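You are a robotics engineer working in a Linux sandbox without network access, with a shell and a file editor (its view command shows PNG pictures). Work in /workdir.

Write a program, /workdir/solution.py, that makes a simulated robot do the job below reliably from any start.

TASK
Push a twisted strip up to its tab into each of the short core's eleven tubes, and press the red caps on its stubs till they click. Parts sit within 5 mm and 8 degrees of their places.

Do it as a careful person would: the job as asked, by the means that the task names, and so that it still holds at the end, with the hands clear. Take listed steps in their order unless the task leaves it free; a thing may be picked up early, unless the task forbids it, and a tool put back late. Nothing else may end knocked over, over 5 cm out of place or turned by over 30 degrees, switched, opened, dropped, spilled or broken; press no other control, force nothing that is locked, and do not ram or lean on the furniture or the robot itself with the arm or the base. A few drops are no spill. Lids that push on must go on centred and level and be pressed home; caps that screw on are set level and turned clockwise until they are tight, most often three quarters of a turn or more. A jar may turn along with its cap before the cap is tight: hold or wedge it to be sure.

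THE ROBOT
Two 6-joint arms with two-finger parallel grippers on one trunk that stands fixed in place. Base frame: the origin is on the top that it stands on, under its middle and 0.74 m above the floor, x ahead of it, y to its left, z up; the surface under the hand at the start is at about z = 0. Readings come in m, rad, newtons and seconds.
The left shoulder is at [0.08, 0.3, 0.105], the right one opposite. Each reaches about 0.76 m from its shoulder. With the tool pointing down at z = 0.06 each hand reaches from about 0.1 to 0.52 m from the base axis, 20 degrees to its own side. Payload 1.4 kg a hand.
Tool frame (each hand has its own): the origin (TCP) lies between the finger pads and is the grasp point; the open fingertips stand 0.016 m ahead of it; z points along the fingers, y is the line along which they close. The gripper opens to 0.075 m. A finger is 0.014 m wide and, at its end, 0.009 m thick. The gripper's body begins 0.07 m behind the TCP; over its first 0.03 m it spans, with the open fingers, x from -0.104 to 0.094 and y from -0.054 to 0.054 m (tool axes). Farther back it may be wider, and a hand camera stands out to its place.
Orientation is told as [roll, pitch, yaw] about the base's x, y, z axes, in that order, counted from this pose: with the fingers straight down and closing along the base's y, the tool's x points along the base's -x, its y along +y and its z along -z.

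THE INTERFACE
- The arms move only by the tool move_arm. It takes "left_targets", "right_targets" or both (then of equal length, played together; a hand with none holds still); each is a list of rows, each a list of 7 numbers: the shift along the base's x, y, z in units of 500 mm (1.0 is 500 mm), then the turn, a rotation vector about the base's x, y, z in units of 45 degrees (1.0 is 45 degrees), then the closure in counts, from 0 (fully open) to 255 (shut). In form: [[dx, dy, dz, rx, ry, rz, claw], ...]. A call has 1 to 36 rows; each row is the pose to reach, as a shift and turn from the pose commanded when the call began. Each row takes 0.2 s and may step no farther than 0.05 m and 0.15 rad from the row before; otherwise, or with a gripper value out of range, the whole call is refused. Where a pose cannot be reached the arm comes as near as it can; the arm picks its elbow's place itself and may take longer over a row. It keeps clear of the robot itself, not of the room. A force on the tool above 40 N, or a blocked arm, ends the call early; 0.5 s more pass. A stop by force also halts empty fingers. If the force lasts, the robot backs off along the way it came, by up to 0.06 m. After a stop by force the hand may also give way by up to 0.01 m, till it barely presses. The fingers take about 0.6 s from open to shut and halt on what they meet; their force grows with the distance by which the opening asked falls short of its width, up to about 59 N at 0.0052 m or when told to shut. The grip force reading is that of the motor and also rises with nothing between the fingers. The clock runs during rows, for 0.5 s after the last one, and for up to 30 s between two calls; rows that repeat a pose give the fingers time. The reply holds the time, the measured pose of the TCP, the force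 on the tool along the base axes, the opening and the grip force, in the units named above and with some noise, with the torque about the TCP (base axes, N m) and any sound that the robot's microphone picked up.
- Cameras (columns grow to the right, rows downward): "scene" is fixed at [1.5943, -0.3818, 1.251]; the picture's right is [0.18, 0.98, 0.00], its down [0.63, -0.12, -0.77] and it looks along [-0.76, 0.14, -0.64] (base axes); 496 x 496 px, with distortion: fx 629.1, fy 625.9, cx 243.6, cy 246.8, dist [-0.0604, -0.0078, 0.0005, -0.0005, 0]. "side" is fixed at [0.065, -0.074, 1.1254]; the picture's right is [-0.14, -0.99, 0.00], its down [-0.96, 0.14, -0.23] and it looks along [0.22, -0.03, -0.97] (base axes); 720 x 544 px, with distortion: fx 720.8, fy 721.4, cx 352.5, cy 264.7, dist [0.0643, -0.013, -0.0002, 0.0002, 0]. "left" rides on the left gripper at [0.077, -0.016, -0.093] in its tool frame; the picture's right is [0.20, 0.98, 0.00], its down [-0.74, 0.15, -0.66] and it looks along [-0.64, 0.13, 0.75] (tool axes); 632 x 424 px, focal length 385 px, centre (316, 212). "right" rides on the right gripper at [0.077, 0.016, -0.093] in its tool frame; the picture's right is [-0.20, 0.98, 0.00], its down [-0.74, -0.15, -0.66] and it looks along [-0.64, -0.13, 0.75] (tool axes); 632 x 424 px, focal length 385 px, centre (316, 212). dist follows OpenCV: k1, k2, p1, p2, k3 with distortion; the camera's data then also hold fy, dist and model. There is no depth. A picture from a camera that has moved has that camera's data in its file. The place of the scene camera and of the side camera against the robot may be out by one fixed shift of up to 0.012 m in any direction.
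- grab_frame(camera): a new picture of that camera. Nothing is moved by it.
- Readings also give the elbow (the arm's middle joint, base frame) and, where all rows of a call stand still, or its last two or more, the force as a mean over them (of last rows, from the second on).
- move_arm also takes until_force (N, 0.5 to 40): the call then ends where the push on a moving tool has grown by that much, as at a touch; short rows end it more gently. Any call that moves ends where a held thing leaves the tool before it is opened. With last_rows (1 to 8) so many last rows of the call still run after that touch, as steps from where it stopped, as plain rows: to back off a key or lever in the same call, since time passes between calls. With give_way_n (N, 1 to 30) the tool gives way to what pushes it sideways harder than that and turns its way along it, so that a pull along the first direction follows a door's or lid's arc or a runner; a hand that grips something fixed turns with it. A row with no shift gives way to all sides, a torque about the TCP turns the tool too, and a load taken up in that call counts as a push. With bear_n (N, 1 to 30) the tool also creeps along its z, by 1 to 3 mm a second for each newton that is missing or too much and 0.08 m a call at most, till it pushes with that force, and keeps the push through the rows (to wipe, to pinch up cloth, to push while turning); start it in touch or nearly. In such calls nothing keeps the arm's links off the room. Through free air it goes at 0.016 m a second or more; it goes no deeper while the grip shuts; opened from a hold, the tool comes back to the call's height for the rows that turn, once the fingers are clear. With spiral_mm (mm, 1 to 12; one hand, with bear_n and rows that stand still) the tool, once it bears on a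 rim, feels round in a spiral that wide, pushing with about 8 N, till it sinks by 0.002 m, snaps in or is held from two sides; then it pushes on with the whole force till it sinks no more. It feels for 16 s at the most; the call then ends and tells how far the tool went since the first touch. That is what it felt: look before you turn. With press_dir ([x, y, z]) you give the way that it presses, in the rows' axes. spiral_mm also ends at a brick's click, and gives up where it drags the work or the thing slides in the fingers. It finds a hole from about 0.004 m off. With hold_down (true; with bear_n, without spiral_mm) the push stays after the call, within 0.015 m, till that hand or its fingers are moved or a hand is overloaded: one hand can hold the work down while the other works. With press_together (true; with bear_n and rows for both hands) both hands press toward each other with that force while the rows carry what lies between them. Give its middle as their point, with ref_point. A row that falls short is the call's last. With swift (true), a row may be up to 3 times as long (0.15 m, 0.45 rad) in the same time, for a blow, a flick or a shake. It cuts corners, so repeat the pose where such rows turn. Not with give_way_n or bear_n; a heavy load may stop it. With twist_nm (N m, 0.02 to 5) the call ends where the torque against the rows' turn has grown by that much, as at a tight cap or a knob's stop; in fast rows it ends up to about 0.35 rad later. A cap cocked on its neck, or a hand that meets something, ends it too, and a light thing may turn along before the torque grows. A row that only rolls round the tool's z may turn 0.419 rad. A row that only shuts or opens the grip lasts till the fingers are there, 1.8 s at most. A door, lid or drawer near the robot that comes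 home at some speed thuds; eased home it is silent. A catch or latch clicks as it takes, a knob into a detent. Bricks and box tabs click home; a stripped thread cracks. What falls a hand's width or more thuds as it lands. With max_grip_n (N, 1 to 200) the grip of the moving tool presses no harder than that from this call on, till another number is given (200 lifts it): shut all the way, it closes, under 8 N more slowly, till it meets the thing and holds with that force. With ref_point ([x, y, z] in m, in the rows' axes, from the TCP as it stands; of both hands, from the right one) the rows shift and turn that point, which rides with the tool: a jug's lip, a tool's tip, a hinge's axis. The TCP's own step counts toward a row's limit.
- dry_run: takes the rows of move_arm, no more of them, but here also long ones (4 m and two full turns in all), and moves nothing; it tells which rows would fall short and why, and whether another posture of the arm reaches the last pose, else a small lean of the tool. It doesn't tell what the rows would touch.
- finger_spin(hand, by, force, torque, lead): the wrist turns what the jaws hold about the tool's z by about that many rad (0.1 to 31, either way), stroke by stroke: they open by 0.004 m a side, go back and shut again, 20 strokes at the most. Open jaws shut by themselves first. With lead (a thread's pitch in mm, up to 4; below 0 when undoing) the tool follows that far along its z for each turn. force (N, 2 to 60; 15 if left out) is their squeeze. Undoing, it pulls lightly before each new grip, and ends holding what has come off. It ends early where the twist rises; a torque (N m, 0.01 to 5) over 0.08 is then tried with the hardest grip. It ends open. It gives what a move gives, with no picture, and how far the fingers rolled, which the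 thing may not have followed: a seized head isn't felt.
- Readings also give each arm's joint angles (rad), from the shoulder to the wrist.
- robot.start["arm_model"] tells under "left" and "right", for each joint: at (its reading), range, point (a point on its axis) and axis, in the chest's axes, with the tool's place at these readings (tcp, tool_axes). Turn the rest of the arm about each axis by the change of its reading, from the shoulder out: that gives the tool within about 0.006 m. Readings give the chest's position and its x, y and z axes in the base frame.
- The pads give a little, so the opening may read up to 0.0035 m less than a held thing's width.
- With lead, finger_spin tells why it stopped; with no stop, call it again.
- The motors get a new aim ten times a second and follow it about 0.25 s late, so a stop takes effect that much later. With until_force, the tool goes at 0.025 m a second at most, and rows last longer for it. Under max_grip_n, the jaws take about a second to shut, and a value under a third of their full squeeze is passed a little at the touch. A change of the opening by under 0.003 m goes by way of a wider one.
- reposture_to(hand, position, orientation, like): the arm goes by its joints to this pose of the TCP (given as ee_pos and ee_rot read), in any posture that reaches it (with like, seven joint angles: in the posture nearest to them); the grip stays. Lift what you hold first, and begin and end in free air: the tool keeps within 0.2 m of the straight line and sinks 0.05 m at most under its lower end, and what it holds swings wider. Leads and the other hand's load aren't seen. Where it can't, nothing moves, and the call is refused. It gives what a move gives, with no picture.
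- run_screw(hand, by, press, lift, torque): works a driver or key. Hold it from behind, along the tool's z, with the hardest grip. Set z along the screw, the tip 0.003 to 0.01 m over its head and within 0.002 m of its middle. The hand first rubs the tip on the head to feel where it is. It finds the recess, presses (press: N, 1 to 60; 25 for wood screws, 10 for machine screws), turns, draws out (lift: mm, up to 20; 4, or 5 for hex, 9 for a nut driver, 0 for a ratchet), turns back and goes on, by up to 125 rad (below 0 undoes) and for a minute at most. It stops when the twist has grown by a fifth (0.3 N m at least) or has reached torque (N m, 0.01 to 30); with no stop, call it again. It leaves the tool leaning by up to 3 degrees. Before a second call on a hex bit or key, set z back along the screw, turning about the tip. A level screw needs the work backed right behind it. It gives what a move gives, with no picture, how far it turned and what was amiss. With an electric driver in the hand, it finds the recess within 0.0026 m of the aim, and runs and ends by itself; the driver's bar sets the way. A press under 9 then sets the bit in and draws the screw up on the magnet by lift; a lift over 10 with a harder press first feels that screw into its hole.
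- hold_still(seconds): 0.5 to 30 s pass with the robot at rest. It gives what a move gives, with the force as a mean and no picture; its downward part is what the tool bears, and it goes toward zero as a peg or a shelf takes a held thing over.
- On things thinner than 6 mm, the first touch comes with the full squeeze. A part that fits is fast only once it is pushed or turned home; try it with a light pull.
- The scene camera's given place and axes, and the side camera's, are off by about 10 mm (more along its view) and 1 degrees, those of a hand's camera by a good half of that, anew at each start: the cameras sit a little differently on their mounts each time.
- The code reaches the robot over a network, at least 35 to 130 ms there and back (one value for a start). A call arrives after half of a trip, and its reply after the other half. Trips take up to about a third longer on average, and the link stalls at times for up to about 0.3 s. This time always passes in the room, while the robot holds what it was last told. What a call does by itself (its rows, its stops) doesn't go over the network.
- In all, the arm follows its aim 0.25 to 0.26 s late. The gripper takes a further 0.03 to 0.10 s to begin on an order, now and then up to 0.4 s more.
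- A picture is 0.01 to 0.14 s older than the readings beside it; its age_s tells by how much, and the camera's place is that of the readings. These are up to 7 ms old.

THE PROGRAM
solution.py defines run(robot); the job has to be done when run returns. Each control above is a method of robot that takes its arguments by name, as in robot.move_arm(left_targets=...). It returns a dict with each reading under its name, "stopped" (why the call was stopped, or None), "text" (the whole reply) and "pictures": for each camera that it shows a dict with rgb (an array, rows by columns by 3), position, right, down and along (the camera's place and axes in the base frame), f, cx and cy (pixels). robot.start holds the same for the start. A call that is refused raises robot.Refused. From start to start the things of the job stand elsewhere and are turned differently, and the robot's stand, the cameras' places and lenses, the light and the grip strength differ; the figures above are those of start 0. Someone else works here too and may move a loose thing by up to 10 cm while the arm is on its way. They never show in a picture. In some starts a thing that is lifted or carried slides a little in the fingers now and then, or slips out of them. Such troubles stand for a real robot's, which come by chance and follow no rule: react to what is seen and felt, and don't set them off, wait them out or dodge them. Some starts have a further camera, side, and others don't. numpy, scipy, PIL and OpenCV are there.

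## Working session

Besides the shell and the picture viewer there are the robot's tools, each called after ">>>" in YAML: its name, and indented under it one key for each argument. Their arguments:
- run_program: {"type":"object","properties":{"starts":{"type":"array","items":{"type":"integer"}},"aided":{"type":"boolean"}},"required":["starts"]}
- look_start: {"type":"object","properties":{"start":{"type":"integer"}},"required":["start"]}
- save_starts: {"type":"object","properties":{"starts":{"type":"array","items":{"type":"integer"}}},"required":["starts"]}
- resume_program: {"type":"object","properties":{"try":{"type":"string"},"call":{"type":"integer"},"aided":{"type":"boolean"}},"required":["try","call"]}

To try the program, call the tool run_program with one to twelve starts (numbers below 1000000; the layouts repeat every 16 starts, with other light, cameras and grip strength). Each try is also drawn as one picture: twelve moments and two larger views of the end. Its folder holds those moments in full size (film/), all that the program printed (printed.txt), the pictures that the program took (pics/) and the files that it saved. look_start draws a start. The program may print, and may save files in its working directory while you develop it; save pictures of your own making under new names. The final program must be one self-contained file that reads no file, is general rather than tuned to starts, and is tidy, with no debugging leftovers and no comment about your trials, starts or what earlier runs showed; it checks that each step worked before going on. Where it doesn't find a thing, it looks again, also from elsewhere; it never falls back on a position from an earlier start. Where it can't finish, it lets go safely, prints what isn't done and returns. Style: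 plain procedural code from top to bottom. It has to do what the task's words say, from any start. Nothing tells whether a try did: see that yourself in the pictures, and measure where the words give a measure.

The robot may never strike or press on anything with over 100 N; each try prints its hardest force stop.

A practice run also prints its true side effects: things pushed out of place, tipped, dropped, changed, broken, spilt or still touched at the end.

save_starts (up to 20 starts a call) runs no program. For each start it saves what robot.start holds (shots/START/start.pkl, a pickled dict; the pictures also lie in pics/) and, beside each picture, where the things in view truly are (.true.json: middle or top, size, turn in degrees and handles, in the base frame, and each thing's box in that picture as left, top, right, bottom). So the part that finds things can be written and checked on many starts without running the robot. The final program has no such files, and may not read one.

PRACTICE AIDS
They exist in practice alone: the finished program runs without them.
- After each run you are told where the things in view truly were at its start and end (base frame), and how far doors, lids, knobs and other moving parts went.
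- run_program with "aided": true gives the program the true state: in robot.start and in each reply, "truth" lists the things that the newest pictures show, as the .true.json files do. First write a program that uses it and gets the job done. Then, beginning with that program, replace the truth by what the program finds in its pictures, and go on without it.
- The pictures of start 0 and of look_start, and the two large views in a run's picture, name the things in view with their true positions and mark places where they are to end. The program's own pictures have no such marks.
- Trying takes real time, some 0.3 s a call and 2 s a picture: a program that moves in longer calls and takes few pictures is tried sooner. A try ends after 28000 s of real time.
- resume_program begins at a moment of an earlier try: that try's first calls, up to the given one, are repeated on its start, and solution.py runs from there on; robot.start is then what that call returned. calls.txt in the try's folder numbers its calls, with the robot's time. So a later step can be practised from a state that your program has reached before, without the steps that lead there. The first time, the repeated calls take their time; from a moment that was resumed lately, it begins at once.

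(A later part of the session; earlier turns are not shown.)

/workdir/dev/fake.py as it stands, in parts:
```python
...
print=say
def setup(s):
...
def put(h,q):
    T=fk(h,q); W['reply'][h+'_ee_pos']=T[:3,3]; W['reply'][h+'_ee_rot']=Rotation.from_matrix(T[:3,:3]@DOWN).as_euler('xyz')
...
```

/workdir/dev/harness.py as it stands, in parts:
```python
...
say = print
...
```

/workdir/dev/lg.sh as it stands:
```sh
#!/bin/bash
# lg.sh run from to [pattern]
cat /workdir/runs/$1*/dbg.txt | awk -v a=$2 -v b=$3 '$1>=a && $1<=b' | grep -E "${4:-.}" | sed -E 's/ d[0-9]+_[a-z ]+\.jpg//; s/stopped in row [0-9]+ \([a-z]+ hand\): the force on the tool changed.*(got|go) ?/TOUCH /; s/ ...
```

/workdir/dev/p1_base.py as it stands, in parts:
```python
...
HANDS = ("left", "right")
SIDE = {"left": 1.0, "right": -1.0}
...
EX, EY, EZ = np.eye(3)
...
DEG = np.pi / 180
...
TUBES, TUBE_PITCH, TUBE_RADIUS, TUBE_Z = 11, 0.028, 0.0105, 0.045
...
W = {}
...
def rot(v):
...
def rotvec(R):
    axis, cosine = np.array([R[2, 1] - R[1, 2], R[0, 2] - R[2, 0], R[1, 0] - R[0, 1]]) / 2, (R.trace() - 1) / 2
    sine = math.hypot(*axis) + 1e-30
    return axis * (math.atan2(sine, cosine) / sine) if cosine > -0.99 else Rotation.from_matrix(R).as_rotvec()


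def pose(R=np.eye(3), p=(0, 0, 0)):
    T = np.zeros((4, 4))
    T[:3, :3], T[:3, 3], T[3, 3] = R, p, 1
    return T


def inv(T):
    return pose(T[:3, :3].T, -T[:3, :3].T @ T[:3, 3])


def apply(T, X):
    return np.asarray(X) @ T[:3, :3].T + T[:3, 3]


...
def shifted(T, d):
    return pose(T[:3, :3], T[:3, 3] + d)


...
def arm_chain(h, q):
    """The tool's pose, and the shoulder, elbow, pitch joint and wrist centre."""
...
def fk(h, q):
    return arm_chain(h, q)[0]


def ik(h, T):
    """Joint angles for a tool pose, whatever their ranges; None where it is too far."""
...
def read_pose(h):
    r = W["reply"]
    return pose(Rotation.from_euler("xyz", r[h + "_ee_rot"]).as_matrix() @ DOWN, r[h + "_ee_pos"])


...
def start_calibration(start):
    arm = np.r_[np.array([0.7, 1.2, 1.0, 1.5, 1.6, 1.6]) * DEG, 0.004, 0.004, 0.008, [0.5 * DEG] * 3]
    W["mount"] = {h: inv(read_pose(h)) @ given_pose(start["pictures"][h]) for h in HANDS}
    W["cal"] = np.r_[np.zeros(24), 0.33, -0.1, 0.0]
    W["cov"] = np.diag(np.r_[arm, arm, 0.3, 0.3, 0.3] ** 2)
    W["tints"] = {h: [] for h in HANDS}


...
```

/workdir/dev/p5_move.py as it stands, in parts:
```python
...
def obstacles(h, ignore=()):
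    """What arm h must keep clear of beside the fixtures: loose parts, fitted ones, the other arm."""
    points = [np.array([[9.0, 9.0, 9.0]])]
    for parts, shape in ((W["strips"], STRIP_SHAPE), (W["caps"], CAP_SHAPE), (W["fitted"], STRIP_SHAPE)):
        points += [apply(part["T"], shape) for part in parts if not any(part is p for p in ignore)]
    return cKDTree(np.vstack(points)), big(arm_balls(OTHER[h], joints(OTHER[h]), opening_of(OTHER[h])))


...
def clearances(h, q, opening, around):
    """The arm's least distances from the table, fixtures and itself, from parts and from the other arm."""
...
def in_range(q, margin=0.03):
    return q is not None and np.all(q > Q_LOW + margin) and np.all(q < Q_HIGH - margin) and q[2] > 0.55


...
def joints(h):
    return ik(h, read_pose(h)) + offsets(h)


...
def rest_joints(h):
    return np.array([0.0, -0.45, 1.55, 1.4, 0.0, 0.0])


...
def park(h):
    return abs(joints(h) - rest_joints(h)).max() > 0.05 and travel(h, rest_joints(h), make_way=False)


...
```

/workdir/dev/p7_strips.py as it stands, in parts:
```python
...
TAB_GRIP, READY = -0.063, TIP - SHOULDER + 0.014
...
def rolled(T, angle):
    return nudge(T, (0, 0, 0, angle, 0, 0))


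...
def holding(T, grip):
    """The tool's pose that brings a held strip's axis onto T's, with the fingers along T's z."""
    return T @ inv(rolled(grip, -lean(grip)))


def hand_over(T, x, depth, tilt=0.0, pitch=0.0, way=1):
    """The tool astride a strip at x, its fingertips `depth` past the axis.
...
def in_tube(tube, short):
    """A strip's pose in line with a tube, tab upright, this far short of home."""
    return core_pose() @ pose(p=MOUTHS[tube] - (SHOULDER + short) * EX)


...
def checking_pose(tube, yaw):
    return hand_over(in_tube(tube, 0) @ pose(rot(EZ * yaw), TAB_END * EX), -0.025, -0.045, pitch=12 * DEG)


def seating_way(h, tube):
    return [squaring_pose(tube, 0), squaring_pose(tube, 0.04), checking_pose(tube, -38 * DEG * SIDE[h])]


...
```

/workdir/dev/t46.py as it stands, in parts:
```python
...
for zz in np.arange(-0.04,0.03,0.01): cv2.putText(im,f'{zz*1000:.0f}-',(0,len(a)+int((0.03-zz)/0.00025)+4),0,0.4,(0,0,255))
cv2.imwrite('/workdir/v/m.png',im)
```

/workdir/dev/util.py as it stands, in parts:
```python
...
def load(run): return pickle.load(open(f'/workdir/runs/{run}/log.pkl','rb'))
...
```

View /workdir/runs/019_start16/film.png

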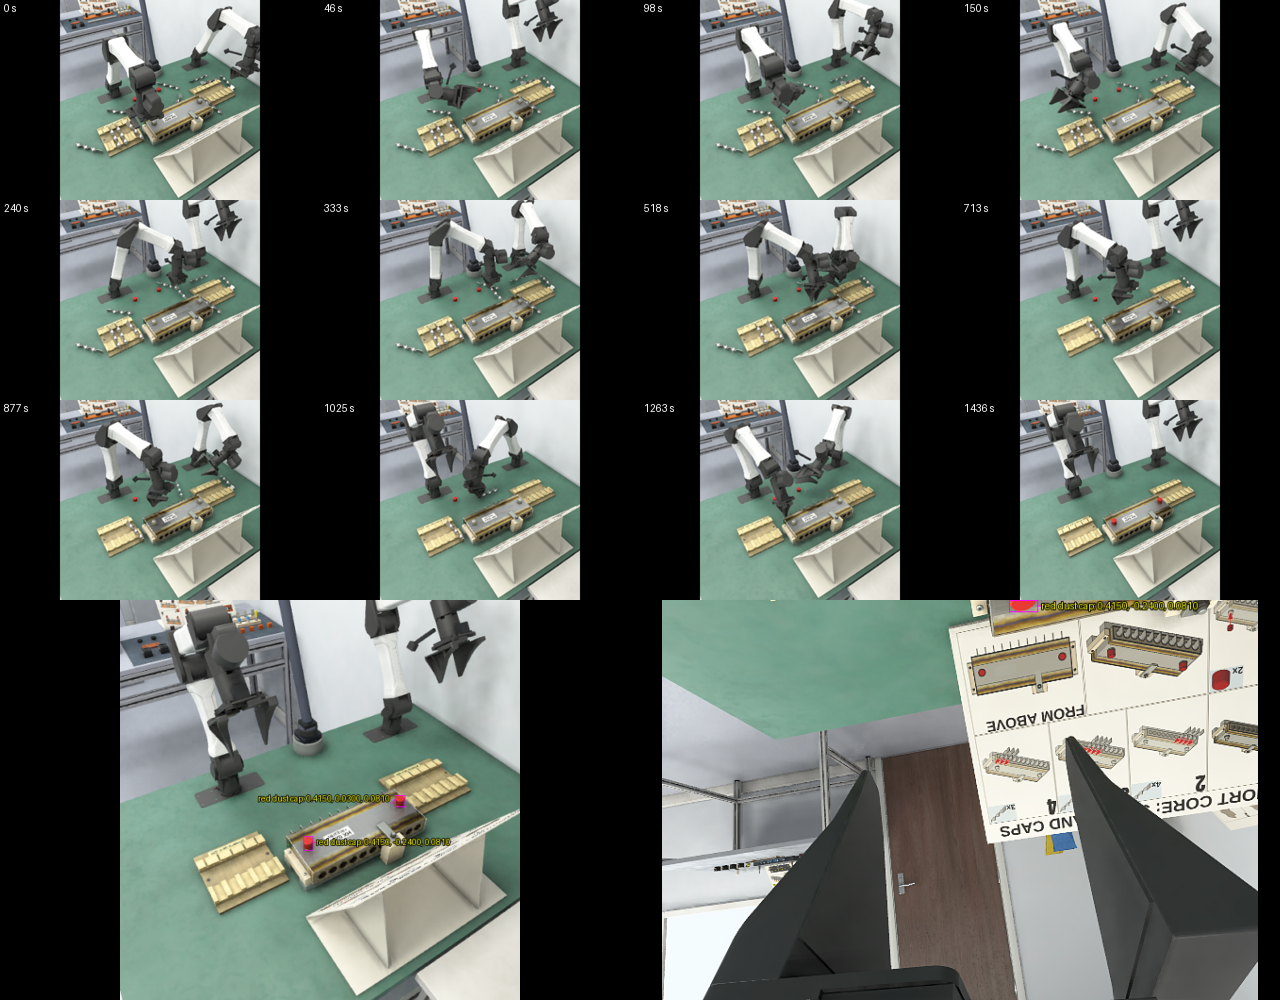

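```bash
cd /workdir/dev; W=190 ./lg.sh 019_start29 0 2000 "chose|plan|give up|laid|>>|REFUSED|shut" | grep -v "head pan" | tail -n 85
```

```text
491 shut 0.0007 56.4 True [-3.8,-0.9,-2.0,0.3,-0.7,-0.1] 
497 laid [0.236,-0.171,0.01] -49.31 6.361e-14 0.0007 
499 chose 7 right [0.236,-0.171,0.01] -49.31 6.361e-14 False 
501 plan 3.829e-05 (-0.063, 0, 15, 1, 0.007, 0.014, 0) False 
507 shut 0.0011 55.9 True [-0.889,0.2,-0.352,-0.042,-0.061,0.063] 
564 chose 8 left [0.195,0.003,0.01] -4.85 -78.13 True 
566 plan -0.0001954 (0.019, 0, 5, 1, 0.007, 0.027, -72) True 
572 shut 0.0084 56.2 True [-0.1,-1.4,-1.7,0.3,-0.1,0.0] 
578 laid [0.179,-0.083,0.007] 33.25 -72.1 0.0082 
580 chose 8 right [0.367,-0.414,0.022] -94.02 6.235 True 
582 plan -0.0009117 (-0.063, 32, 5, 1, 0.001, 0.026, -31) False 
586   >> TOUCH 
588 shut 0.0007 55.6 True [-0.3,0.2,-2.2,0.3,0.5,0.2] 
624   >> right OOR: row 1 (row 1: the arm can't take that pose from this posture; short by 0.0 m and 0.052 rad)
648 chose 9 right [0.398,-0.586,0.013] -162.2 -11.44 True 
650 plan 0.0006984 (-0.063, 0, 25, -1, 0.007, 0.014, 0) True 
657 shut 0.0012 56.3 True [-0.9,-0.8,-2.0,-0.0,0.2,-0.1] 
662   >> TOUCH 
663 laid [0.213,-0.375,0.01] 54.83 2.163e-13 0.0012 
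665 chose 9 right [0.213,-0.375,0.01] 54.83 2.163e-13 False 
667 plan -7.932e-05 (-0.063, 0, 15, 1, 0.007, 0.015, -1) False 
672 shut 0.001 55.7 True [0.324,0.448,-0.787,-0.506,-0.3,0.116] 
674   >> right OOR: row 15 (row 15: the arm would meet the robot's body; short by 0.023 m and 0.035 rad)
674 give up True [0.231,-0.309,0.096] 
680   >> TOUCH 
681 laid [0.257,-0.081,0.01] 51.44 4.834e-13 0.0009 
683 chose 9 right [0.179,-0.083,0.007] 33.25 -72.1 True 
685 plan 0.0004612 (-0.063, 8, 15, 1, 0.003, 0.035, -84) False 
688   >> TOUCH 
690 shut 0.0222 56 True [-0.8,-1.0,-3.1,0.3,0.5,0.5] 
693   >> right OOR: row 3 (row 3: the arm would meet the robot's body; short by 0.008 m and 0.0 rad)
693 give up True [0.208,-0.269,0.064] 
695   >> right OOR: row 1 (row 1: the arm would meet the robot's body; short by 0.017 m and 0.087 rad)
700 laid [0.191,0.194,0.007] 85.83 -83.65 0.0225 
702 chose 9 right [0.191,0.194,0.007] 85.83 -83.65 False 
704 plan 0.002704 (-0.018, 0, 25, 1, 0.003, 0.027, -59) True 
710 shut 0.0071 56 True [-0.9,2.5,-1.9,-0.5,-0.4,0.1] 
715   >> TOUCH 
716 laid [0.281,-0.171,0.007] 68.03 -58.72 0.0071 
718 chose 9 right [0.259,-0.082,0.011] 52.41 -0.1066 False 
720 plan -0.001677 (-0.063, 0, 15, 1, 0.007, 0.015, -3) False 
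723   >> TOUCH 
725 shut 0.0012 56 True [0.0,-1.8,-2.5,-0.1,-0.1,-0.1] 
728   >> right OOR: row 2 (row 2: the arm would meet the robot's body; short by 0.012 m and 0.0 rad)
728 give up True [0.208,-0.268,0.061] 
732   >> TOUCH 
733 laid [0.255,-0.044,0.01] 42.25 -2.926e-13 0.0012 
735 chose 9 right [0.281,-0.173,0.009] 64.04 -58.73 True 
737 plan -0.0007752 (-0.018, 0, 5, 1, 0.007, 0.027, -59) True 
743 shut 0.0082 56.3 True [-0.3,-0.0,-4.2,0.1,-0.0,0.0] 
748   >> TOUCH 
749 laid [0.242,-0.248,0.007] 64.93 -59.3 0.0062 
751 chose 9 right [0.255,-0.044,0.01] 42.25 -2.926e-13 False 
753 plan -0.0002805 (-0.063, 8, 15, 1, 0.007, 0.018, -10) True 
760 shut 0.0008 56 True [-1.4,0.3,-2.5,0.1,0.2,0.3] 
765   >> TOUCH 
766 laid [0.253,-0.08,0.01] 50.12 -1.997e-12 0.0008 
768 chose 9 right [0.242,-0.248,0.007] 64.93 -59.3 True 
770 plan -0.0007584 (-0.018, 0, 15, 1, 0.005, 0.027, -59) True 
775   >> TOUCH 
777 shut 0.0075 55.9 True [-0.5,0.6,-2.2,-0.1,0.0,0.1] 
781   >> TOUCH 
782 laid [0.257,-0.232,0.007] 64.74 -59.44 0.0075 
784 chose 9 right [0.253,-0.08,0.01] 50.12 -1.997e-12 False 
786 plan -0.0003739 (-0.063, -8, 5, 1, 0.007, 0.017, 8) False 
791 shut 0.0011 55.8 True [-0.1,0.1,-2.4,0.1,0.5,-0.3] 
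887 chose 10 right [0.257,-0.232,0.007] 64.74 -59.44 True 
890 plan -0.0008725 (-0.018, 0, 5, 1, 0.007, 0.02, -59) True 
893   >> TOUCH 
895 shut 0.0081 56.3 True [-1.6,-2.0,-3.6,-0.5,0.0,-0.0] 
900   >> TOUCH 
901 laid [0.225,-0.082,0.007] 20.8 -59.48 0.0073 
903 chose 10 right [0.225,-0.082,0.007] 20.8 -59.48 True 
905 plan -0.0006149 (-0.063, -8, 25, 1, 0.001, 0.029, -40) True 
909   >> TOUCH 
911 shut 0.0009 55.9 True [-1.8,-0.3,-3.8,0.5,0.0,-0.3] 
917 laid [0.247,-0.287,0.01] 57.8 7.058e-10 0.0009 
919 chose 10 right [0.247,-0.287,0.01] 57.8 7.058e-10 False 
921 plan 0.0003177 (-0.063, 0, 35, 1, 0.007, 0.014, 0) False 
927 shut 0.0007 56 True [-0.6,-0.1,-2.0,0.8,-0.2,0.1] 
929   >> right OOR: row 8 (row 8: the arm would meet the robot's body; short by 0.007 m and 0.122 rad)
929 give up True [0.167,-0.325,0.064] 
932   >> right OOR: row 1 (row 1: the arm would meet the robot's body; short by 0.004 m and 0.035 rad)
934   >> right OOR: row 1 (row 1: the arm would meet the robot's body; short by 0.009 m and 0.07 rad)
935   >> right OOR: row 1 (row 1: the arm would meet the robot's body; short by 0.009 m and 0.0 rad)
```

```bash
cd /workdir/dev; grep -l dry_run *.py; cat $(grep -l dry_run *.py | head -1) | head -70; cat build.py; head -c 1500 ../runs/018*/dbg.txt
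```

```text
x_dry.py
def self_gap(h,q,opening):
    b=arm_balls(h,q,opening); X,r=b[:-LINK_BALLS,:3],b[:-LINK_BALLS,3]
    feet=np.maximum(np.hypot(X[:,0]-0.05,abs(X[:,1])-0.3)-0.06,X[:,2]-0.13)
    return min((feet-r).min(),(cdist(X,b[-LINK_BALLS:][:4,:3]).min(1)-0.032-r).min())
def run(robot):
    W.update(robot=robot, reply=robot.start, random=np.random.default_rng(0), strips=[], caps=[], fitted=[],
             filled=np.zeros(TUBES, bool), claw=dict.fromkeys(HANDS, 0), aim=dict.fromkeys(HANDS), held=dict.fromkeys(HANDS))
    start_calibration(robot.start); W['cal'][24]=0.36
    rng=W['random']; out=[]; h='right'; t0=time.time()
    park('left'); park('right')
    while len(out)<700 and time.time()-t0<330:
        a=rng.uniform(-1.2,1.4); d=rng.uniform(0.08,0.24)
        S=pose(rot(EZ*rng.uniform(-np.pi,np.pi)),(0.06+d*np.cos(a),-0.3+d*np.sin(a),rng.choice([0.01,0.03,0.06,0.1,0.16,0.22])))
        T=hand_over(S,0,0,rng.normal()*0.35,rng.normal()*0.35+0.15); q=ik(h,T)
        if not in_range(q) or not -0.025<self_gap(h,q,0.075)<0.045: continue
        q0=joints(h); start=read_pose(h)
        via=q.copy(); via[1:4]=q0[1:4]
        path=list(np.linspace(q0,via,4)[1:])+list(np.linspace(via,q,5)[1:])
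        rows=[[*(2*(A-start)[:3,3]),*(rotvec(A[:3,:3]@start[:3,:3].T)/(45*DEG)),0] for A in (fk(h,p) for p in path)]
        try: text=robot.dry_run(right_targets=rows)['text']
        except robot.Refused as e: text='REFUSED '+str(e)
        out.append((q,path,text))
    pickle.dump(out,open('dry.pkl','wb')); say(len(out),time.time()-t0)
import sys,glob,re
src=''.join(open(f).read() for f in sorted(glob.glob('/workdir/dev/p[0-9]*_*.py')))
if len(sys.argv)>1 and sys.argv[1]=='final':
    out=''.join(l for l in src.splitlines(True) if '#DBG' not in l)
else:
    resume=sys.argv[1] if len(sys.argv)>1 and sys.argv[1]!='-' else ''
    entry=sys.argv[2] if len(sys.argv)>2 else 'work()'
    extra=open(sys.argv[3]).read() if len(sys.argv)>3 else ''
    out=src+open('/workdir/dev/harness.py').read()+f'\nRESUME={resume!r}\nENTRY={entry!r}\n'+extra
open('/workdir/solution.py','w').write(out)
compile(out,'solution.py','exec')
```

```bash
cd /workdir/dev; cat > t62.py <<'E'
from fake import *
import re,collections
setup(13)
out=pickle.load(open(glob.glob('/workdir/runs/018*/dry.pkl')[0],'rb'))
print(len(out)); print(collections.Counter(re.sub(r'[-\d.]+','#',t)[:230] for q,p,t in out).most_common(6))
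for h in HANDS: put(h,rest_joints(h))
W['strips']=[];W['caps']=[]
around=obstacles('right')
for tube in (7,8,9,10):
    row=[]
    for pitch in (-15,-5,5,15,25,35):
        grip=inv(hand_over(np.eye(4), TAB_GRIP, 0.004, pitch=pitch * DEG))
        cs=[]
        for short,z in ((READY+0.006,0.03),(READY+0.006,0),(READY,0)):
            q=ik('right',shifted(holding(in_tube(tube,short),grip),z*EZ)); cs.append(round(1000*clearances('right',q,0.002,around)[0]) if in_range(q) else None)
        row.append(cs)
    print(tube,in_tube(tube,0)[1,3].round(3),row)
E
python t62.py
```

```text
700
[('every row is in reach', 452), ("right hand would fall short: row # (row #: the arm would meet the robot's body; short by # m and # rad; no clear posture reaches the last pose from here; it does with the tool turned by [#, #, #] rad about the base axes)", 137), ("right hand would fall short: row # (row #: the arm would meet the robot's body; short by # m and # rad; no clear posture reaches the last pose from here)", 86), ('right hand would fall short: row #, # (row #: joint # at its end (# is at the shoulder); short by # m and # rad; no clear posture reaches the last pose from here; it does with the tool turned by [#, #, #] rad about the base axes)', 6), ('right hand would fall short: row #, # (row #: joint # at its end (# is at the shoulder); short by # m and # rad; no clear posture reaches the last pose from here)', 3), ("right hand would fall short: row #, #, # (row #: the arm would meet the robot's body; short by # m and # rad; no clear posture reaches the last pose from here)", 2)]
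7 -0.245 [[24, 21, 25], [21, 7, 7], [22, -8, -8], [3, -23, -20], [-20, -29, -27], [-31, -31, -30]]
8 -0.273 [[10, 9, 12], [5, 7, 7], [4, -8, -8], [3, -27, -27], [-20, -50, -50], [-44, -59, -57]]
9 -0.301 [[1, 0, 3], [-5, -1, 2], [-8, -8, -8], [-7, -27, -27], [-20, -50, -50], [-44, -74, -74]]
10 -0.329 [[-1, -2, 1], [-7, -3, 0], [-10, -8, -8], [-8, -27, -27], [-20, -50, -50], [-44, -74, -74]]
```

```bash
cd /workdir/dev; cat > x_dry2.py <<'E'
def run(robot):
    W.update(robot=robot, reply=robot.start, random=np.random.default_rng(int(robot.start['right_ee_pos'][0]*1e5+robot.start['left_ee_pos'][2]*1e7)), strips=[], caps=[], fitted=[],
             filled=np.zeros(TUBES, bool), claw=dict.fromkeys(HANDS, 0), aim=dict.fromkeys(HANDS), held=dict.fromkeys(HANDS))
    start_calibration(robot.start); W['cal'][24]=0.36
    rng=W['random']; out=[]; h='right'; t0=time.time()
    park('left'); park('right'); W['cal'][24]=3
    around=obstacles(h)
    while len(out)<800 and time.time()-t0<300:
        S=pose(rot(EZ*rng.normal()*0.1),(rng.uniform(0.2,0.32),rng.uniform(-0.36,-0.15),0.045+rng.choice([0,0,0.015,0.03])))
        T=hand_over(S,TAB_GRIP,0.004,rng.choice([0,rng.normal()*0.4]),rng.uniform(-20,36)*DEG); q=ik(h,T)
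        if not in_range(q) or not -0.045<clearances(h,q,0.002,around)[0]<0.004: continue
        q0=joints(h); start=read_pose(h)
        via=q.copy(); via[1:4]=q0[1:4]
        path=list(np.linspace(q0,via,4)[1:])+list(np.linspace(via,q,5)[1:])
        rows=[[*(2*(A-start)[:3,3]),*(rotvec(A[:3,:3]@start[:3,:3].T)/(45*DEG)),255] for A in (fk(h,p) for p in path)]
        try: text=robot.dry_run(right_targets=rows)['text']
        except robot.Refused as e: text='REFUSED '+str(e)
        out.append((q,path,text))
    pickle.dump(out,open('dry.pkl','wb')); say(len(out),time.time()-t0)
E
python build.py - 'work()' x_dry2.py
```

```text
(no output)
```

>>> run_program:
  starts: [16,19]
  aided: true

```text
start 16: the program ran to its end; ended at 99 s after 802 calls; force stops 0; side effects: none; picture: runs/020_start16/film.png
truly, at the start (base frame, m): tabbed strip middle [0.434, 0.103, 0.024], turned 20.0 degrees; tabbed strip middle [0.198, 0.213, 0.009], turned 90.0 degrees; tabbed strip middle [0.321, 0.34, 0.009], turned 169.0 degrees; tabbed strip middle [0.306, -0.035, 0.009], turned -60.0 degrees; tabbed strip middle [0.158, 0.006, 0.009], turned 35.0 degrees; tabbed strip middle [0.264, 0.254, 0.017], turned 81.0 degrees; tabbed strip middle [0.381, -0.324, 0.03], turned 10.0 degrees; tabbed strip middle [0.349, -0.541, 0.01], turned -138.0 degrees; tabbed strip middle [0.359, -0.39, 0.03], turned 0.0 degrees; tabbed strip middle [0.359, -0.423, 0.03], turned 0.0 degrees; tabbed strip middle [0.212, -0.332, 0.01], turned 53.0 degrees; red dust cap middle [0.166, -0.22, 0.01], turned 118.0 degrees; red dust cap middle [0.166, -0.064, 0.01], turned 99.0 degrees; leaflet middle [0.633, -0.108, 0.133], turned -90.0 degrees
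truly, at the end (base frame, m): tabbed strip middle [0.434, 0.103, 0.024], turned 20.0 degrees; tabbed strip middle [0.198, 0.213, 0.009], turned 90.0 degrees; tabbed strip middle [0.321, 0.34, 0.009], turned 169.0 degrees; tabbed strip middle [0.306, -0.035, 0.009], turned -60.0 degrees; tabbed strip middle [0.158, 0.006, 0.009], turned 35.0 degrees; tabbed strip middle [0.264, 0.254, 0.017], turned 81.0 degrees; tabbed strip middle [0.381, -0.324, 0.03], turned 10.0 degrees; tabbed strip middle [0.349, -0.541, 0.01], turned -138.0 degrees; tabbed strip middle [0.359, -0.39, 0.03], turned 0.0 degrees; tabbed strip middle [0.359, -0.423, 0.03], turned 0.0 degrees; tabbed strip middle [0.212, -0.332, 0.01], turned 53.0 degrees; red dust cap middle [0.166, -0.22, 0.01], turned 118.0 degrees; red dust cap middle [0.166, -0.064, 0.01], turned 99.0 degrees
800 141.07426571846008

start 19: the program ran to its end; ended at 47 s after 802 calls; force stops 0; side effects: none; picture: runs/020_start19/film.png
truly, at the start (base frame, m): tabbed strip middle [0.282, 0.034, 0.009], turned 175.0 degrees; tabbed strip middle [0.257, 0.003, 0.009], turned -18.0 degrees; tabbed strip middle [0.285, 0.257, 0.027], turned -24.0 degrees; tabbed strip middle [0.344, 0.415, 0.009], turned -33.0 degrees; tabbed strip middle [0.191, 0.168, 0.009], turned -149.0 degrees; tabbed strip middle [0.359, 0.162, 0.03], turned 0.0 degrees; tabbed strip middle [0.359, -0.274, 0.03], turned 0.0 degrees; tabbed strip middle [0.207, -0.321, 0.013], turned 146.0 degrees; tabbed strip middle [0.221, -0.136, 0.01], turned -63.0 degrees; tabbed strip middle [0.322, -0.163, 0.009], turned 91.0 degrees; tabbed strip middle [0.325, -0.483, 0.01], turned -9.0 degrees; red dust cap middle [0.339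, -0.087, 0.01], turned -2.0 degrees; red dust cap middle [0.293, -0.222, 0.01], turned 101.0 degrees; leaflet middle [0.632, -0.05, 0.133], turned -89.0 degrees
truly, at the end (base frame, m): tabbed strip middle [0.282, 0.034, 0.009], turned 175.0 degrees; tabbed strip middle [0.257, 0.003, 0.009], turned -18.0 degrees; tabbed strip middle [0.285, 0.257, 0.027], turned -24.0 degrees; tabbed strip middle [0.344, 0.415, 0.009], turned -33.0 degrees; tabbed strip middle [0.191, 0.168, 0.009], turned -149.0 degrees; tabbed strip middle [0.359, 0.162, 0.03], turned 0.0 degrees; tabbed strip middle [0.359, -0.274, 0.03], turned 0.0 degrees; tabbed strip middle [0.207, -0.321, 0.013], turned 146.0 degrees; tabbed strip middle [0.221, -0.136, 0.01], turned -63.0 degrees; tabbed strip middle [0.322, -0.163, 0.009], turned 91.0 degrees; tabbed strip middle [0.325, -0.483, 0.01], turned -9.0 degrees; red dust cap middle [0.339, -0.087, 0.01], turned -2.0 degrees; red dust cap middle [0.293, -0.222, 0.01], turned 101.0 degrees
800 116.04392385482788
```

```bash
cd /workdir/dev; python build.py; cat > t63.py <<'E'
from fake import *
import re,collections
from scipy.optimize import differential_evolution
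setup(13)
out=sum([pickle.load(open(f,'rb')) for f in glob.glob('/workdir/runs/020*/dry.pkl')+glob.glob('/workdir/runs/018*/dry.pkl')],[])
Q=[];Y=[]
for q,p,t in out:
    if t.startswith('every'): Q.append(q);Y.append(0)
    elif "robot's body" in t and re.search(r'short: row [\d, ]*7',t): Q.append(q);Y.append(1)
Q=np.array(Q);Y=np.array(Y);print(len(Y),Y.sum())
h='right'
Ts=np.array([fk(h,q) for q in Q]); J=np.array([arm_chain(h,q)[1] for q in Q])
pickle.dump((Q,Y,Ts,J),open('/tmp/f/dry.pkl','wb'))
def seg(X,a,b):
    d=b-a; t=np.clip(np.sum((X-a)*d,-1)/np.sum(d*d,-1),0,1); return np.linalg.norm(X-a-t[...,None]*d,axis=-1)
def model(p):
    cam=np.einsum('nij,j->ni',Ts[:,:3,:],np.r_[p[0:3],1])
    body=np.einsum('nij,j->ni',Ts[:,:3,:],np.r_[p[3],0,p[4],1])
    sh,el=J[:,0],J[:,1]
    ua=seg(cam,sh,el)-p[5]
    base=seg(cam,np.array([p[6],-0.3,0.0]),np.array([p[6],-0.3,p[7]]))-p[8]
    shd=np.linalg.norm(cam-sh,axis=1)-p[9]
    b2=seg(body,sh,el)-p[10]
    return np.array([ua,base,shd,b2])
def loss(p):
    d=model(p).min(0); return np.mean(np.logaddexp(0,(2*Y-1)*d/0.0015))
r=differential_evolution(loss,[(0.05,0.12),(-0.01,0.04),(-0.14,-0.08),(-0.1,0.08),(-0.18,-0.06),(0.03,0.1),(0.04,0.08),(0.0,0.13),(0.02,0.11),(0.02,0.11),(0.0,0.1)],seed=0,maxiter=250,popsize=10,tol=1e-4)
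d=model(r.x); print(r.x.round(4),r.fun,'err',np.mean((d.min(0)<0)!=Y),np.bincount(d.argmin(0)[Y==1]))
print(np.percentile(d.min(0)[Y==1],[90,99,100]),np.percentile(d.min(0)[Y==0],[0,1,10]))
E
python t63.py
```

```text
2280 1003
[ 0.077  0.02  -0.11  -0.027 -0.063  0.059  0.08   0.13   0.061  0.069  0.1  ] 0.6347910979513218 err 0.08947368421052632 [269 308 183 243]
[0.003 0.041 0.064] [-0.025 -0.006  0.003]
```

```bash
cd /workdir/dev; cat > t64.py <<'E'
from fake import *
Q,Y,Ts,J=pickle.load(open('/tmp/f/dry.pkl','rb'))
cam=np.einsum('nij,j->ni',Ts[:,:3,:],np.r_[0.08,0.018,-0.11,1])
n=1590
def plot(im,P,Y,ox,lim,title):
    (x0,x1),(y0,y1)=lim
    for p,y in zip(P,Y):
        u=int(ox+(p[0]-x0)/(x1-x0)*480); v=int(480-(p[1]-y0)/(y1-y0)*480)
        if ox<=u<ox+480: cv2.circle(im,(u,v),2,(0,0,255) if y else (0,160,0),-1)
    cv2.putText(im,title+str(lim),(ox+5,15),0,0.45,(0,0,0))
im=np.full((480,1440,3),255,np.uint8)
plot(im,cam[:n,:2],Y[:n],0,((0.0,0.24),(-0.38,-0.14)),'xy')
L=np.array([rot(-EZ*q[0])@(c-(0.06,-0.3,0)) for q,c in zip(Q,cam)])
plot(im,np.c_[np.hypot(L[:n,0],L[:n,1]),L[:n,2]],Y[:n],480,((0,0.24),(0.04,0.28)),'r z')
plot(im,L[:n,:2],Y[:n],960,((-0.06,0.18),(-0.12,0.12)),'turned xy')
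cv2.imwrite('/workdir/v/m.png',im)
print(np.percentile(Q[:n],[0,10,50,90,100],axis=0).round(2))
E
python t64.py
```

```text
[[-1.46 -1.3   1.93  0.29 -1.18 -1.43]
 [-0.41 -0.88  2.27  0.86 -0.41 -0.43]
 [ 0.05 -0.51  2.46  1.11  0.    0.06]
 [ 0.7  -0.13  2.6   1.29  0.4   0.67]
 [ 1.46  0.4   2.85  1.5   1.02  1.53]]
```

View /workdir/v/m.png

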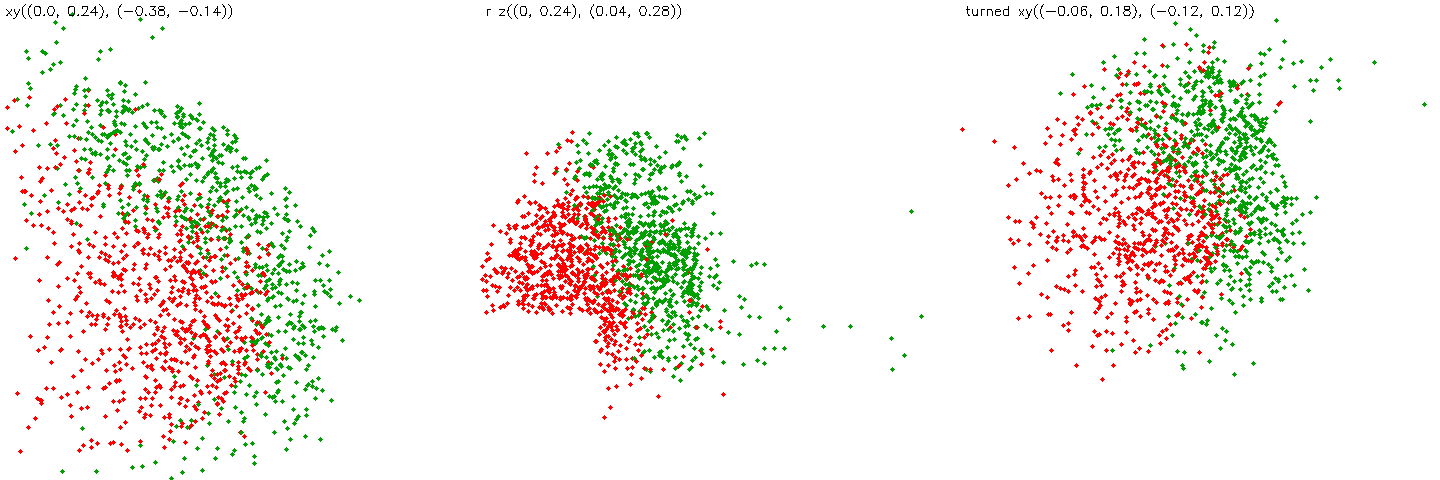

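```bash
cd /workdir/dev; cat > t65.py <<'E'
from fake import *
from scipy.optimize import differential_evolution, minimize
Q,Y,Ts,J=pickle.load(open('/tmp/f/dry.pkl','rb'))
n=1590; Q,Y,Ts,J=Q[:n],Y[:n],Ts[:n],J[:n]
def seg(X,a,b):
    d=b-a; t=np.clip(np.sum((X-a)*d,-1)/np.sum(d*d,-1),0,1); return np.linalg.norm(X-a-t[...,None]*d,axis=-1)
side=np.c_[-np.sin(Q[:,0]),np.cos(Q[:,0]),0*Q[:,0]]
def model(p):
    a=np.einsum('nij,j->ni',Ts[:,:3,:],np.r_[p[0:3],1]); b=np.einsum('nij,j->ni',Ts[:,:3,:],np.r_[p[0:3]+p[3:6],1])
    sh,el=J[:,0],J[:,1]
    out=[]
    for cam in (a,b):
        out+=[seg(cam,sh,el)-p[6], seg(cam,sh-p[7]*side,sh+p[7]*side)-p[8], seg(cam,np.array([0.06,-0.3,0]),np.array([0.06,-0.3,p[9]]))-p[10]]
    return np.array(out)
def loss(p):
    d=model(p).min(0); return np.mean(np.logaddexp(0,(2*Y-1)*d/0.0015))
r=differential_evolution(loss,[(0.05,0.12),(-0.01,0.04),(-0.14,-0.08),(-0.06,0.03),(-0.04,0.04),(-0.04,0.04),(0.02,0.08),(0.001,0.04),(0.02,0.09),(0.02,0.13),(0.02,0.1)],seed=0,maxiter=200,popsize=10,tol=1e-4)
d=model(r.x); print(r.x.round(4).tolist(),r.fun,'err',np.mean((d.min(0)<0)!=Y),np.bincount(d.argmin(0)[Y==1]))
print(np.percentile(d.min(0)[Y==1],[90,99,100])*1000,np.percentile(d.min(0)[Y==0],[0,1,10])*1000)
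def simple(p):
    cam=np.einsum('nij,j->ni',Ts[:,:3,:],np.r_[p[0:3],1]); return np.minimum(np.linalg.norm(cam-J[:,0],axis=1)-p[3],seg(cam,J[:,0],J[:,1])-p[4])
r=differential_evolution(lambda p:np.mean(np.logaddexp(0,(2*Y-1)*simple(p)/0.0015)),[(0.05,0.12),(-0.01,0.04),(-0.14,-0.07),(0.03,0.1),(0.02,0.09)],seed=0,maxiter=200,popsize=10,tol=1e-4)
d=simple(r.x); print(r.x.round(4).tolist(),r.fun,'err',np.mean((d<0)!=Y)); print(np.percentile(d[Y==1],[90,99,100])*1000,np.percentile(d[Y==0],[0,1,10])*1000)
E
python t65.py
```

```text
[0.0807, 0.0196, -0.1116, -0.06, -0.0245, 0.0162, 0.0593, 0.001, 0.0658, 0.0414, 0.1] 0.21836569295640518 err 0.06415094339622641 [448 215  12   0  96]
[-2.006  7.789 22.349] [-16.34   -6.733   1.86 ]
[0.0681, 0.0197, -0.1063, 0.0768, 0.0638] 0.42414869394258553 err 0.08427672955974842
[-0.772 23.832 35.3  ] [-19.483  -9.1     1.022]
```

```bash
cd /workdir/dev; cat > t66.py <<'E'
from fake import *
def seg(X,a,b):
    d=b-a; t=np.clip(np.sum((X-a)*d,-1)/np.sum(d*d,-1),0,1); return np.linalg.norm(X-a-t[...,None]*d,axis=-1)
def room(h,q):
    T,J=arm_chain(h,q); cam=apply(T,(0.068,-0.02*SIDE[h],-0.106))
    return min(np.linalg.norm(cam-J[0])-0.077,seg(cam,J[0],J[1])-0.064)
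for s in (5,6,8,9,12,13):
    setup(s); print(s,W['cal'][24:26])
    for h,tubes in (('left',(0,1,2)),('right',(7,8,9,10))):
        for tube in tubes:
            row=[]
            for pitch,tilt in ((-5,0),(5,0),(15,0),(25,0),(15,-20),(15,20),(5,-20),(5,20)):
                grip=inv(hand_over(np.eye(4), TAB_GRIP, 0.004, pitch=pitch * DEG))
                qs=[ik(h,shifted(holding(rolled(in_tube(tube,short),tilt*DEG),grip),z*EZ)) for short,z in ((READY+0.006,0.03),(READY+0.006,0),(READY,0))]
                row.append(round(1000*min(room(h,q) for q in qs)) if all(in_range(q,0.1) for q in qs) else None)
            qs=[ik(h,T) for T in seating_way(h,tube)+[checking_pose(tube,26*DEG*SIDE[h])]]
            if any(r is not None and r<5 for r in row[:3]): print('  ',h,tube,in_tube(tube,0)[1,3].round(3),row,[round(1000*room(h,q)) if in_range(q) else None for q in qs])
E
python t66.py
```

```text
5 [0.31  0.094]
6 [ 0.36  -0.156]
   right 9 -0.268 [28, 7, -11, -26, 5, -25, 23, -6] [70, 33, 99, 132]
   right 10 -0.296 [18, -4, -26, -45, -17, -30, 4, -7] [63, 24, 105, 121]
8 [ 0.31  -0.106]
   right 10 -0.246 [16, 5, -3, -9, 15, -22, 26, -20] [35, 6, 60, 108]
9 [0.36  0.144]
   left 0 0.284 [21, 0, -20, -37, -29, -8, -7, 12] [65, 27, 102, 125]
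   left 1 0.256 [33, 14, -3, -16, -20, 15, -2, 32] [74, 38, 97, 137]
12 [0.36  0.077]
13 [ 0.36  -0.189]
   right 8 -0.273 [25, 5, -14, -29, 1, -27, 20, -6] [68, 31, 100, 130]
   right 9 -0.301 [17, -5, -28, -48, -20, -29, 1, -6] [62, 23, 106, 119]
   right 10 -0.329 [15, -8, -31, -55, -36, -19, -12, 3] [61, 22, 116, 111]
```

```bash
cd /workdir/dev; W=150 ./lg.sh 019_start28 0 2000 " tab | in |squared|chose" | sed -E 's/^([0-9]+) tab held (True|False) ([0-9.e-]+) /\1 H \2 \3 /' | awk '$2!="H"' | grep -v squared | cut -c1-125 | head -120
```

```text
53 chose 0 left [0.245,0.187,0.018] -176.9 -32.21 True 
67 chose 0 left [0.284,-0.05,0.009] -124.8 47.08 False 
73   >> TOUCH 
85 in None 21.24 20.78 [-1.8, -0.4, -1.3] 
97 tab True 0.742 [-18.4,1.9,-1.3,0.6,-0.0,-0.0] [(0.391, 0.043, 177)]
106 tab True 0.5987 [-19.0,1.5,-1.4,0.1,-0.0,-0.1] [(0.391, 0.043, 177)]
108 tab True 0.5616 [-18.9,-0.6,-1.4,1.8,-0.0,0.0] [(0.391, 0.043, 177)]
110 tab True 0.7154 [-18.1,2.0,-1.4,0.2,-0.0,-0.0] [(0.391, 0.043, 177)]
120 tab True 0.795 [-12.4,1.9,-1.4,-3.5,-0.0,-0.0] [(0.398, 0.043, 177)]
132 tab True 0.7863 [-12.0,1.9,-1.4,-1.2,-0.0,-0.0] [(0.398, 0.043, 178)]
142 tab True 0.6308 [-11.9,1.8,-1.4,-0.1,-0.0,-0.0] [(0.398, 0.043, 178)]
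144 tab True 0.6665 [-12.0,0.3,-1.5,1.6,-0.0,0.1] [(0.398, 0.043, 178)]
146 tab True 0.7053 [-12.2,2.0,-1.4,-0.4,-0.0,-0.1] [(0.398, 0.043, 178)]
157 tab True 0.6588 [-12.6,1.5,-1.5,-0.1,-0.0,-0.1] [(0.398, 0.043, 178)]
159 tab True 0.5891 [-12.2,0.0,-1.4,1.4,-0.0,0.0] [(0.398, 0.043, 178)]
161 tab True 0.7769 [-11.5,1.9,-1.4,-0.3,-0.0,-0.0] [(0.398, 0.043, 178)]
170 tab True 0.722 [-12.2,1.9,-1.4,-0.4,-0.0,-0.0] [(0.398, 0.043, 178)]
179 tab True 0.6436 [-12.1,2.0,-1.4,-0.1,-0.0,-0.0] [(0.398, 0.043, 178)]
181 tab True 0.6488 [-12.4,0.4,-1.5,1.7,-0.0,0.1] [(0.398, 0.043, 178)]
183 tab True 0.5841 [-12.1,2.1,-1.4,-0.3,-0.0,-0.1] [(0.398, 0.043, 178)]
183 chose 1 left [0.236,0.13,0.01] 35.03 6.221e-12 False 
225   >> TOUCH 
228 chose 1 left [0.262,0.463,0.011] 176.2 -33.71 True 
239   >> TOUCH 
242 chose 1 left [0.192,0.184,0.007] -119.2 -40.47 False 
260 in None 17.28 17.53 [-1.4, 1.1, -0.9] 
271 tab True 0.8466 [-11.4,1.4,-1.5,-0.8,-0.0,-0.1] [(0.398, 0.043, 2)]
281 tab True 0.7953 [-3.8,0.7,-1.4,0.0,-0.0,-0.0] [(0.405, 0.043, 0)]
292 tab True 0.8125 [-0.6,1.3,-1.4,0.2,-0.0,-0.0] [(0.408, 0.043, 0)]
292 chose 2 left [0.352,0.364,0.018] 103.5 -1.021 True 
307 chose 2 left [0.232,-0.106,0.01] 2.679 1.097 False 
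327 in None 26.32 26.9 [-1.9, 0.8, -0.2] 
338 tab True 0.7615 [-3.5,0.9,-1.5,-0.0,-0.0,-0.1] [(0.405, 0.043, 0)]
348 tab True 0.7967 [-1.6,1.3,-1.4,0.1,-0.0,-0.0] [(0.407, 0.043, 0)]
348 chose 3 right [0.362,-0.209,0.03] -0.5991 -0.8836 False 
368 in None 12.63 14.73 [-1.8, -3.4, -1.5] 
382 tab True 0.7974 [-4.2,-1.0,-1.4,9.0,-0.0,-0.1] [(0.405, 0.043, 8)]
393 tab True 0.6609 [-1.2,1.0,-1.5,-6.7,-0.0,0.1] [(0.407, 0.043, 7)]
395 tab True 0.7179 [-1.6,0.5,-1.4,-5.0,-0.0,0.0] [(0.407, 0.043, 7)]
407 tab True 0.8159 [-1.2,-1.1,-1.4,5.2,-0.0,-0.1] [(0.408, 0.043, 4)]
421 tab True 0.8174 [-0.4,-0.8,-1.5,9.1,-0.0,0.0] [(0.408, 0.043, 8)]
433 tab True 0.6352 [-0.4,-0.0,-1.5,0.7,-0.0,-0.0] [(0.408, 0.043, 0)]
435 tab True 0.4106 [-1.6,0.6,-1.5,-1.8,-0.0,-0.0] [(0.408, 0.043, 0)]
445 tab True 0.8259 [-1.1,-1.0,-1.3,10.4,0.0,-0.1] [(0.408, 0.042, 10)]
459 tab True 0.8014 [-1.1,-1.0,-1.3,7.9,0.0,-0.1] [(0.408, 0.043, 7)]
473 tab True 0.6529 [-0.9,-0.4,-1.4,0.7,0.0,-0.1] [(0.408, 0.043, 0)]
475 tab True 0.6212 [-0.6,-0.2,-1.4,0.6,-0.0,0.0] [(0.408, 0.043, 0)]
475 chose 4 right [0.364,-0.243,0.03] -0.07543 -1.212 False 
496 in None 11.29 12.7 [-1.0, -2.1, -0.1] 
507 tab True 0.7676 [-2.9,-0.7,-1.4,0.5,-0.0,0.0] [(0.406, 0.043, 0)]
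519 tab True 0.6645 [-0.0,-0.0,-1.4,0.5,-0.0,0.0] [(0.409, 0.043, 0)]
521 tab True 0.5544 [0.3,0.3,-1.5,-0.7,-0.0,0.1] [(0.409, 0.043, 0)]
521 chose 5 right [0.365,-0.275,0.03] 0.2097 -0.8278 False 
537 in None 14.28 16.29 [-2.9, -1.9, -1.3] 
550 tab True 0.6057 [-5.7,1.2,-1.4,-0.5,-0.0,0.0] [(0.403, 0.043, 0)]
552 tab True 0.8405 [-5.0,1.4,-1.4,-0.3,-0.0,-0.1] [(0.403, 0.043, 0)]
561 tab True 0.6957 [-3.0,-0.3,-1.3,0.3,0.0,0.1] [(0.406, 0.043, 0)]
563 tab True 0.8638 [-2.7,-0.0,-1.4,0.3,0.0,-0.0] [(0.406, 0.043, 0)]
573 tab True 0.6104 [-1.7,0.2,-1.5,-0.7,-0.0,0.1] [(0.407, 0.043, 0)]
575 tab True 0.8846 [-1.6,0.1,-1.5,0.2,-0.0,-0.0] [(0.407, 0.043, 0)]
575 chose 6 right [0.21,-0.315,0.011] -75.13 -46.33 False 
595 in None 16.42 16.51 [-0.5, -1.1, -1.0] 
607 tab True 0.658 [-11.6,-0.7,-1.4,0.8,-0.0,0.0] [(0.398, 0.043, 2)]
609 tab True 0.7145 [-11.4,0.7,-1.5,0.1,-0.0,0.0] [(0.398, 0.043, 2)]
619 tab True 0.6113 [0.4,-0.2,-1.4,-1.0,-0.0,0.1] [(0.409, 0.043, 0)]
621 tab True 0.8783 [0.1,-0.2,-1.4,0.5,-0.0,0.0] [(0.409, 0.043, 0)]
621 chose 7 left [0.46,0.413,0.009] 77.87 -89.32 True 
627   >> TOUCH 
628 chose 7 left [0.216,0.33,0.009] 141.2 89.76 True 
640   >> TOUCH 
643 chose 7 right [0.158,0.034,0.007] 81.24 -89.22 False 
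662 in None 18.01 18.32 [-1.0, -0.3, -1.1] 
674 tab True 0.621 [-11.0,-0.3,-1.5,1.0,-0.0,0.1] [(0.398, 0.043, 2)]
676 tab True 0.753 [-11.4,1.2,-1.4,-0.2,-0.0,0.0] [(0.398, 0.043, 2)]
687 tab True 0.3946 [-3.4,0.1,-1.3,-2.4,0.0,-0.0] [(0.405, 0.043, 0)]
689 tab True 0.8124 [-3.7,-0.0,-1.4,-0.0,0.0,0.0] [(0.405, 0.043, 0)]
699 tab True 0.6174 [-1.9,0.3,-1.5,0.2,-0.0,0.1] [(0.407, 0.043, 0)]
701 tab True 0.8722 [-1.6,0.3,-1.5,0.0,-0.0,-0.1] [(0.407, 0.043, 0)]
701 chose 8 right [0.374,-0.412,0.009] 131.6 45.79 True 
713   >> TOUCH 
716 chose 8 right [0.204,-0.437,0.01] 26.84 1.272e-13 False 
737 in None 19.68 20.52 [1.2, 2.1, -0.6] 
749 tab True 0.6884 [-11.1,-0.2,-1.5,1.2,-0.0,0.1] [(0.398, 0.043, 178)]
751 tab True 0.7716 [-11.6,1.0,-1.5,-0.2,-0.0,-0.1] [(0.398, 0.043, 178)]
761 tab True 0.6452 [-3.5,-0.4,-1.4,-0.5,-0.0,0.1] [(0.405, 0.043, 180)]
763 tab True 0.879 [-3.4,-0.5,-1.5,-0.2,-0.0,-0.0] [(0.405, 0.043, 180)]
773 tab True 0.6793 [-1.1,-0.5,-1.4,0.5,-0.0,-0.0] [(0.408, 0.043, 180)]
775 tab True 0.8704 [-0.9,-0.1,-1.4,0.1,0.0,-0.0] [(0.408, 0.043, 180)]
775 chose 9 left [0.462,0.411,0.009] 77.48 89.56 True 
780   >> TOUCH 
781 chose 9 left [0.25,0.001,0.012] -41.18 4.238 False 
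803 in None 22.69 26.44 [-2.8, 2.6, -3.6] 
815 tab True 0.9228 [-5.8,1.2,-1.3,-8.0,0.0,0.0] [(0.403, 0.043, 7)]
824 tab True 0.8833 [-3.7,-0.4,-1.4,14.0,-0.0,-0.1] [(0.405, 0.042, 14)]
838 tab True 0.8788 [-3.8,1.4,-1.4,-2.7,-0.0,-0.1] [(0.405, 0.043, 3)]
850 tab True 0.9697 [-3.6,1.1,-1.3,-0.3,0.0,0.0] [(0.405, 0.043, 0)]
860 tab True 0.874 [-3.8,0.2,-1.4,6.4,-0.0,-0.1] [(0.405, 0.043, 7)]
871 tab True 0.9176 [-3.8,1.2,-1.4,-5.8,-0.0,-0.0] [(0.405, 0.043, 6)]
883 tab True 0.8698 [-3.0,0.3,-1.5,-0.3,-0.0,-0.1] [(0.405, 0.043, 0)]
895 tab True 0.868 [-3.7,1.3,-1.4,0.1,-0.0,-0.0] [(0.405, 0.043, 0)]
895 chose 10 left [0.461,0.411,0.009] 77.51 89.47 True 
900   >> TOUCH 
901 chose 10 left [0.463,0.41,0.009] 77.23 89.72 True 
907   >> TOUCH 
908 chose 10 left [0.462,0.411,0.009] 77.47 89.57 True 
913   >> TOUCH 
914 chose 10 left [0.462,0.41,0.009] 77.37 89.99 True 
919   >> TOUCH 
928   >> TOUCH 
936   >> TOUCH 
937   >> TOUCH 
951 chose 10 right [0.256,-0.023,0.01] 11.02 72.41 False 
956   >> TOUCH 
969 in None 17.12 17.74 [1.1, 0.9, 0.5] 
981 tab True 0.6683 [-10.6,0.4,-1.3,-3.4,0.0,-0.1] [(0.398, 0.043, 2)]
983 tab True 0.8644 [-11.0,1.2,-1.4,-0.3,-0.0,0.0] [(0.398, 0.043, 2)]
993 tab True 0.5793 [0.4,1.2,-1.4,-2.0,-0.0,0.0] [(0.409, 0.043, 0)]
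995 tab True 0.8101 [0.6,0.7,-1.5,-0.3,-0.0,-0.0] [(0.409, 0.043, 0)]
997 tab True 0.7689 [-12.2,2.1,-1.5,-0.1,-0.0,-0.1] [(0.398, 0.043, 178)]
1007 tab True 0.8271 [-11.7,2.1,-1.5,-3.4,-0.0,-0.1] [(0.398, 0.043, 177)]
```

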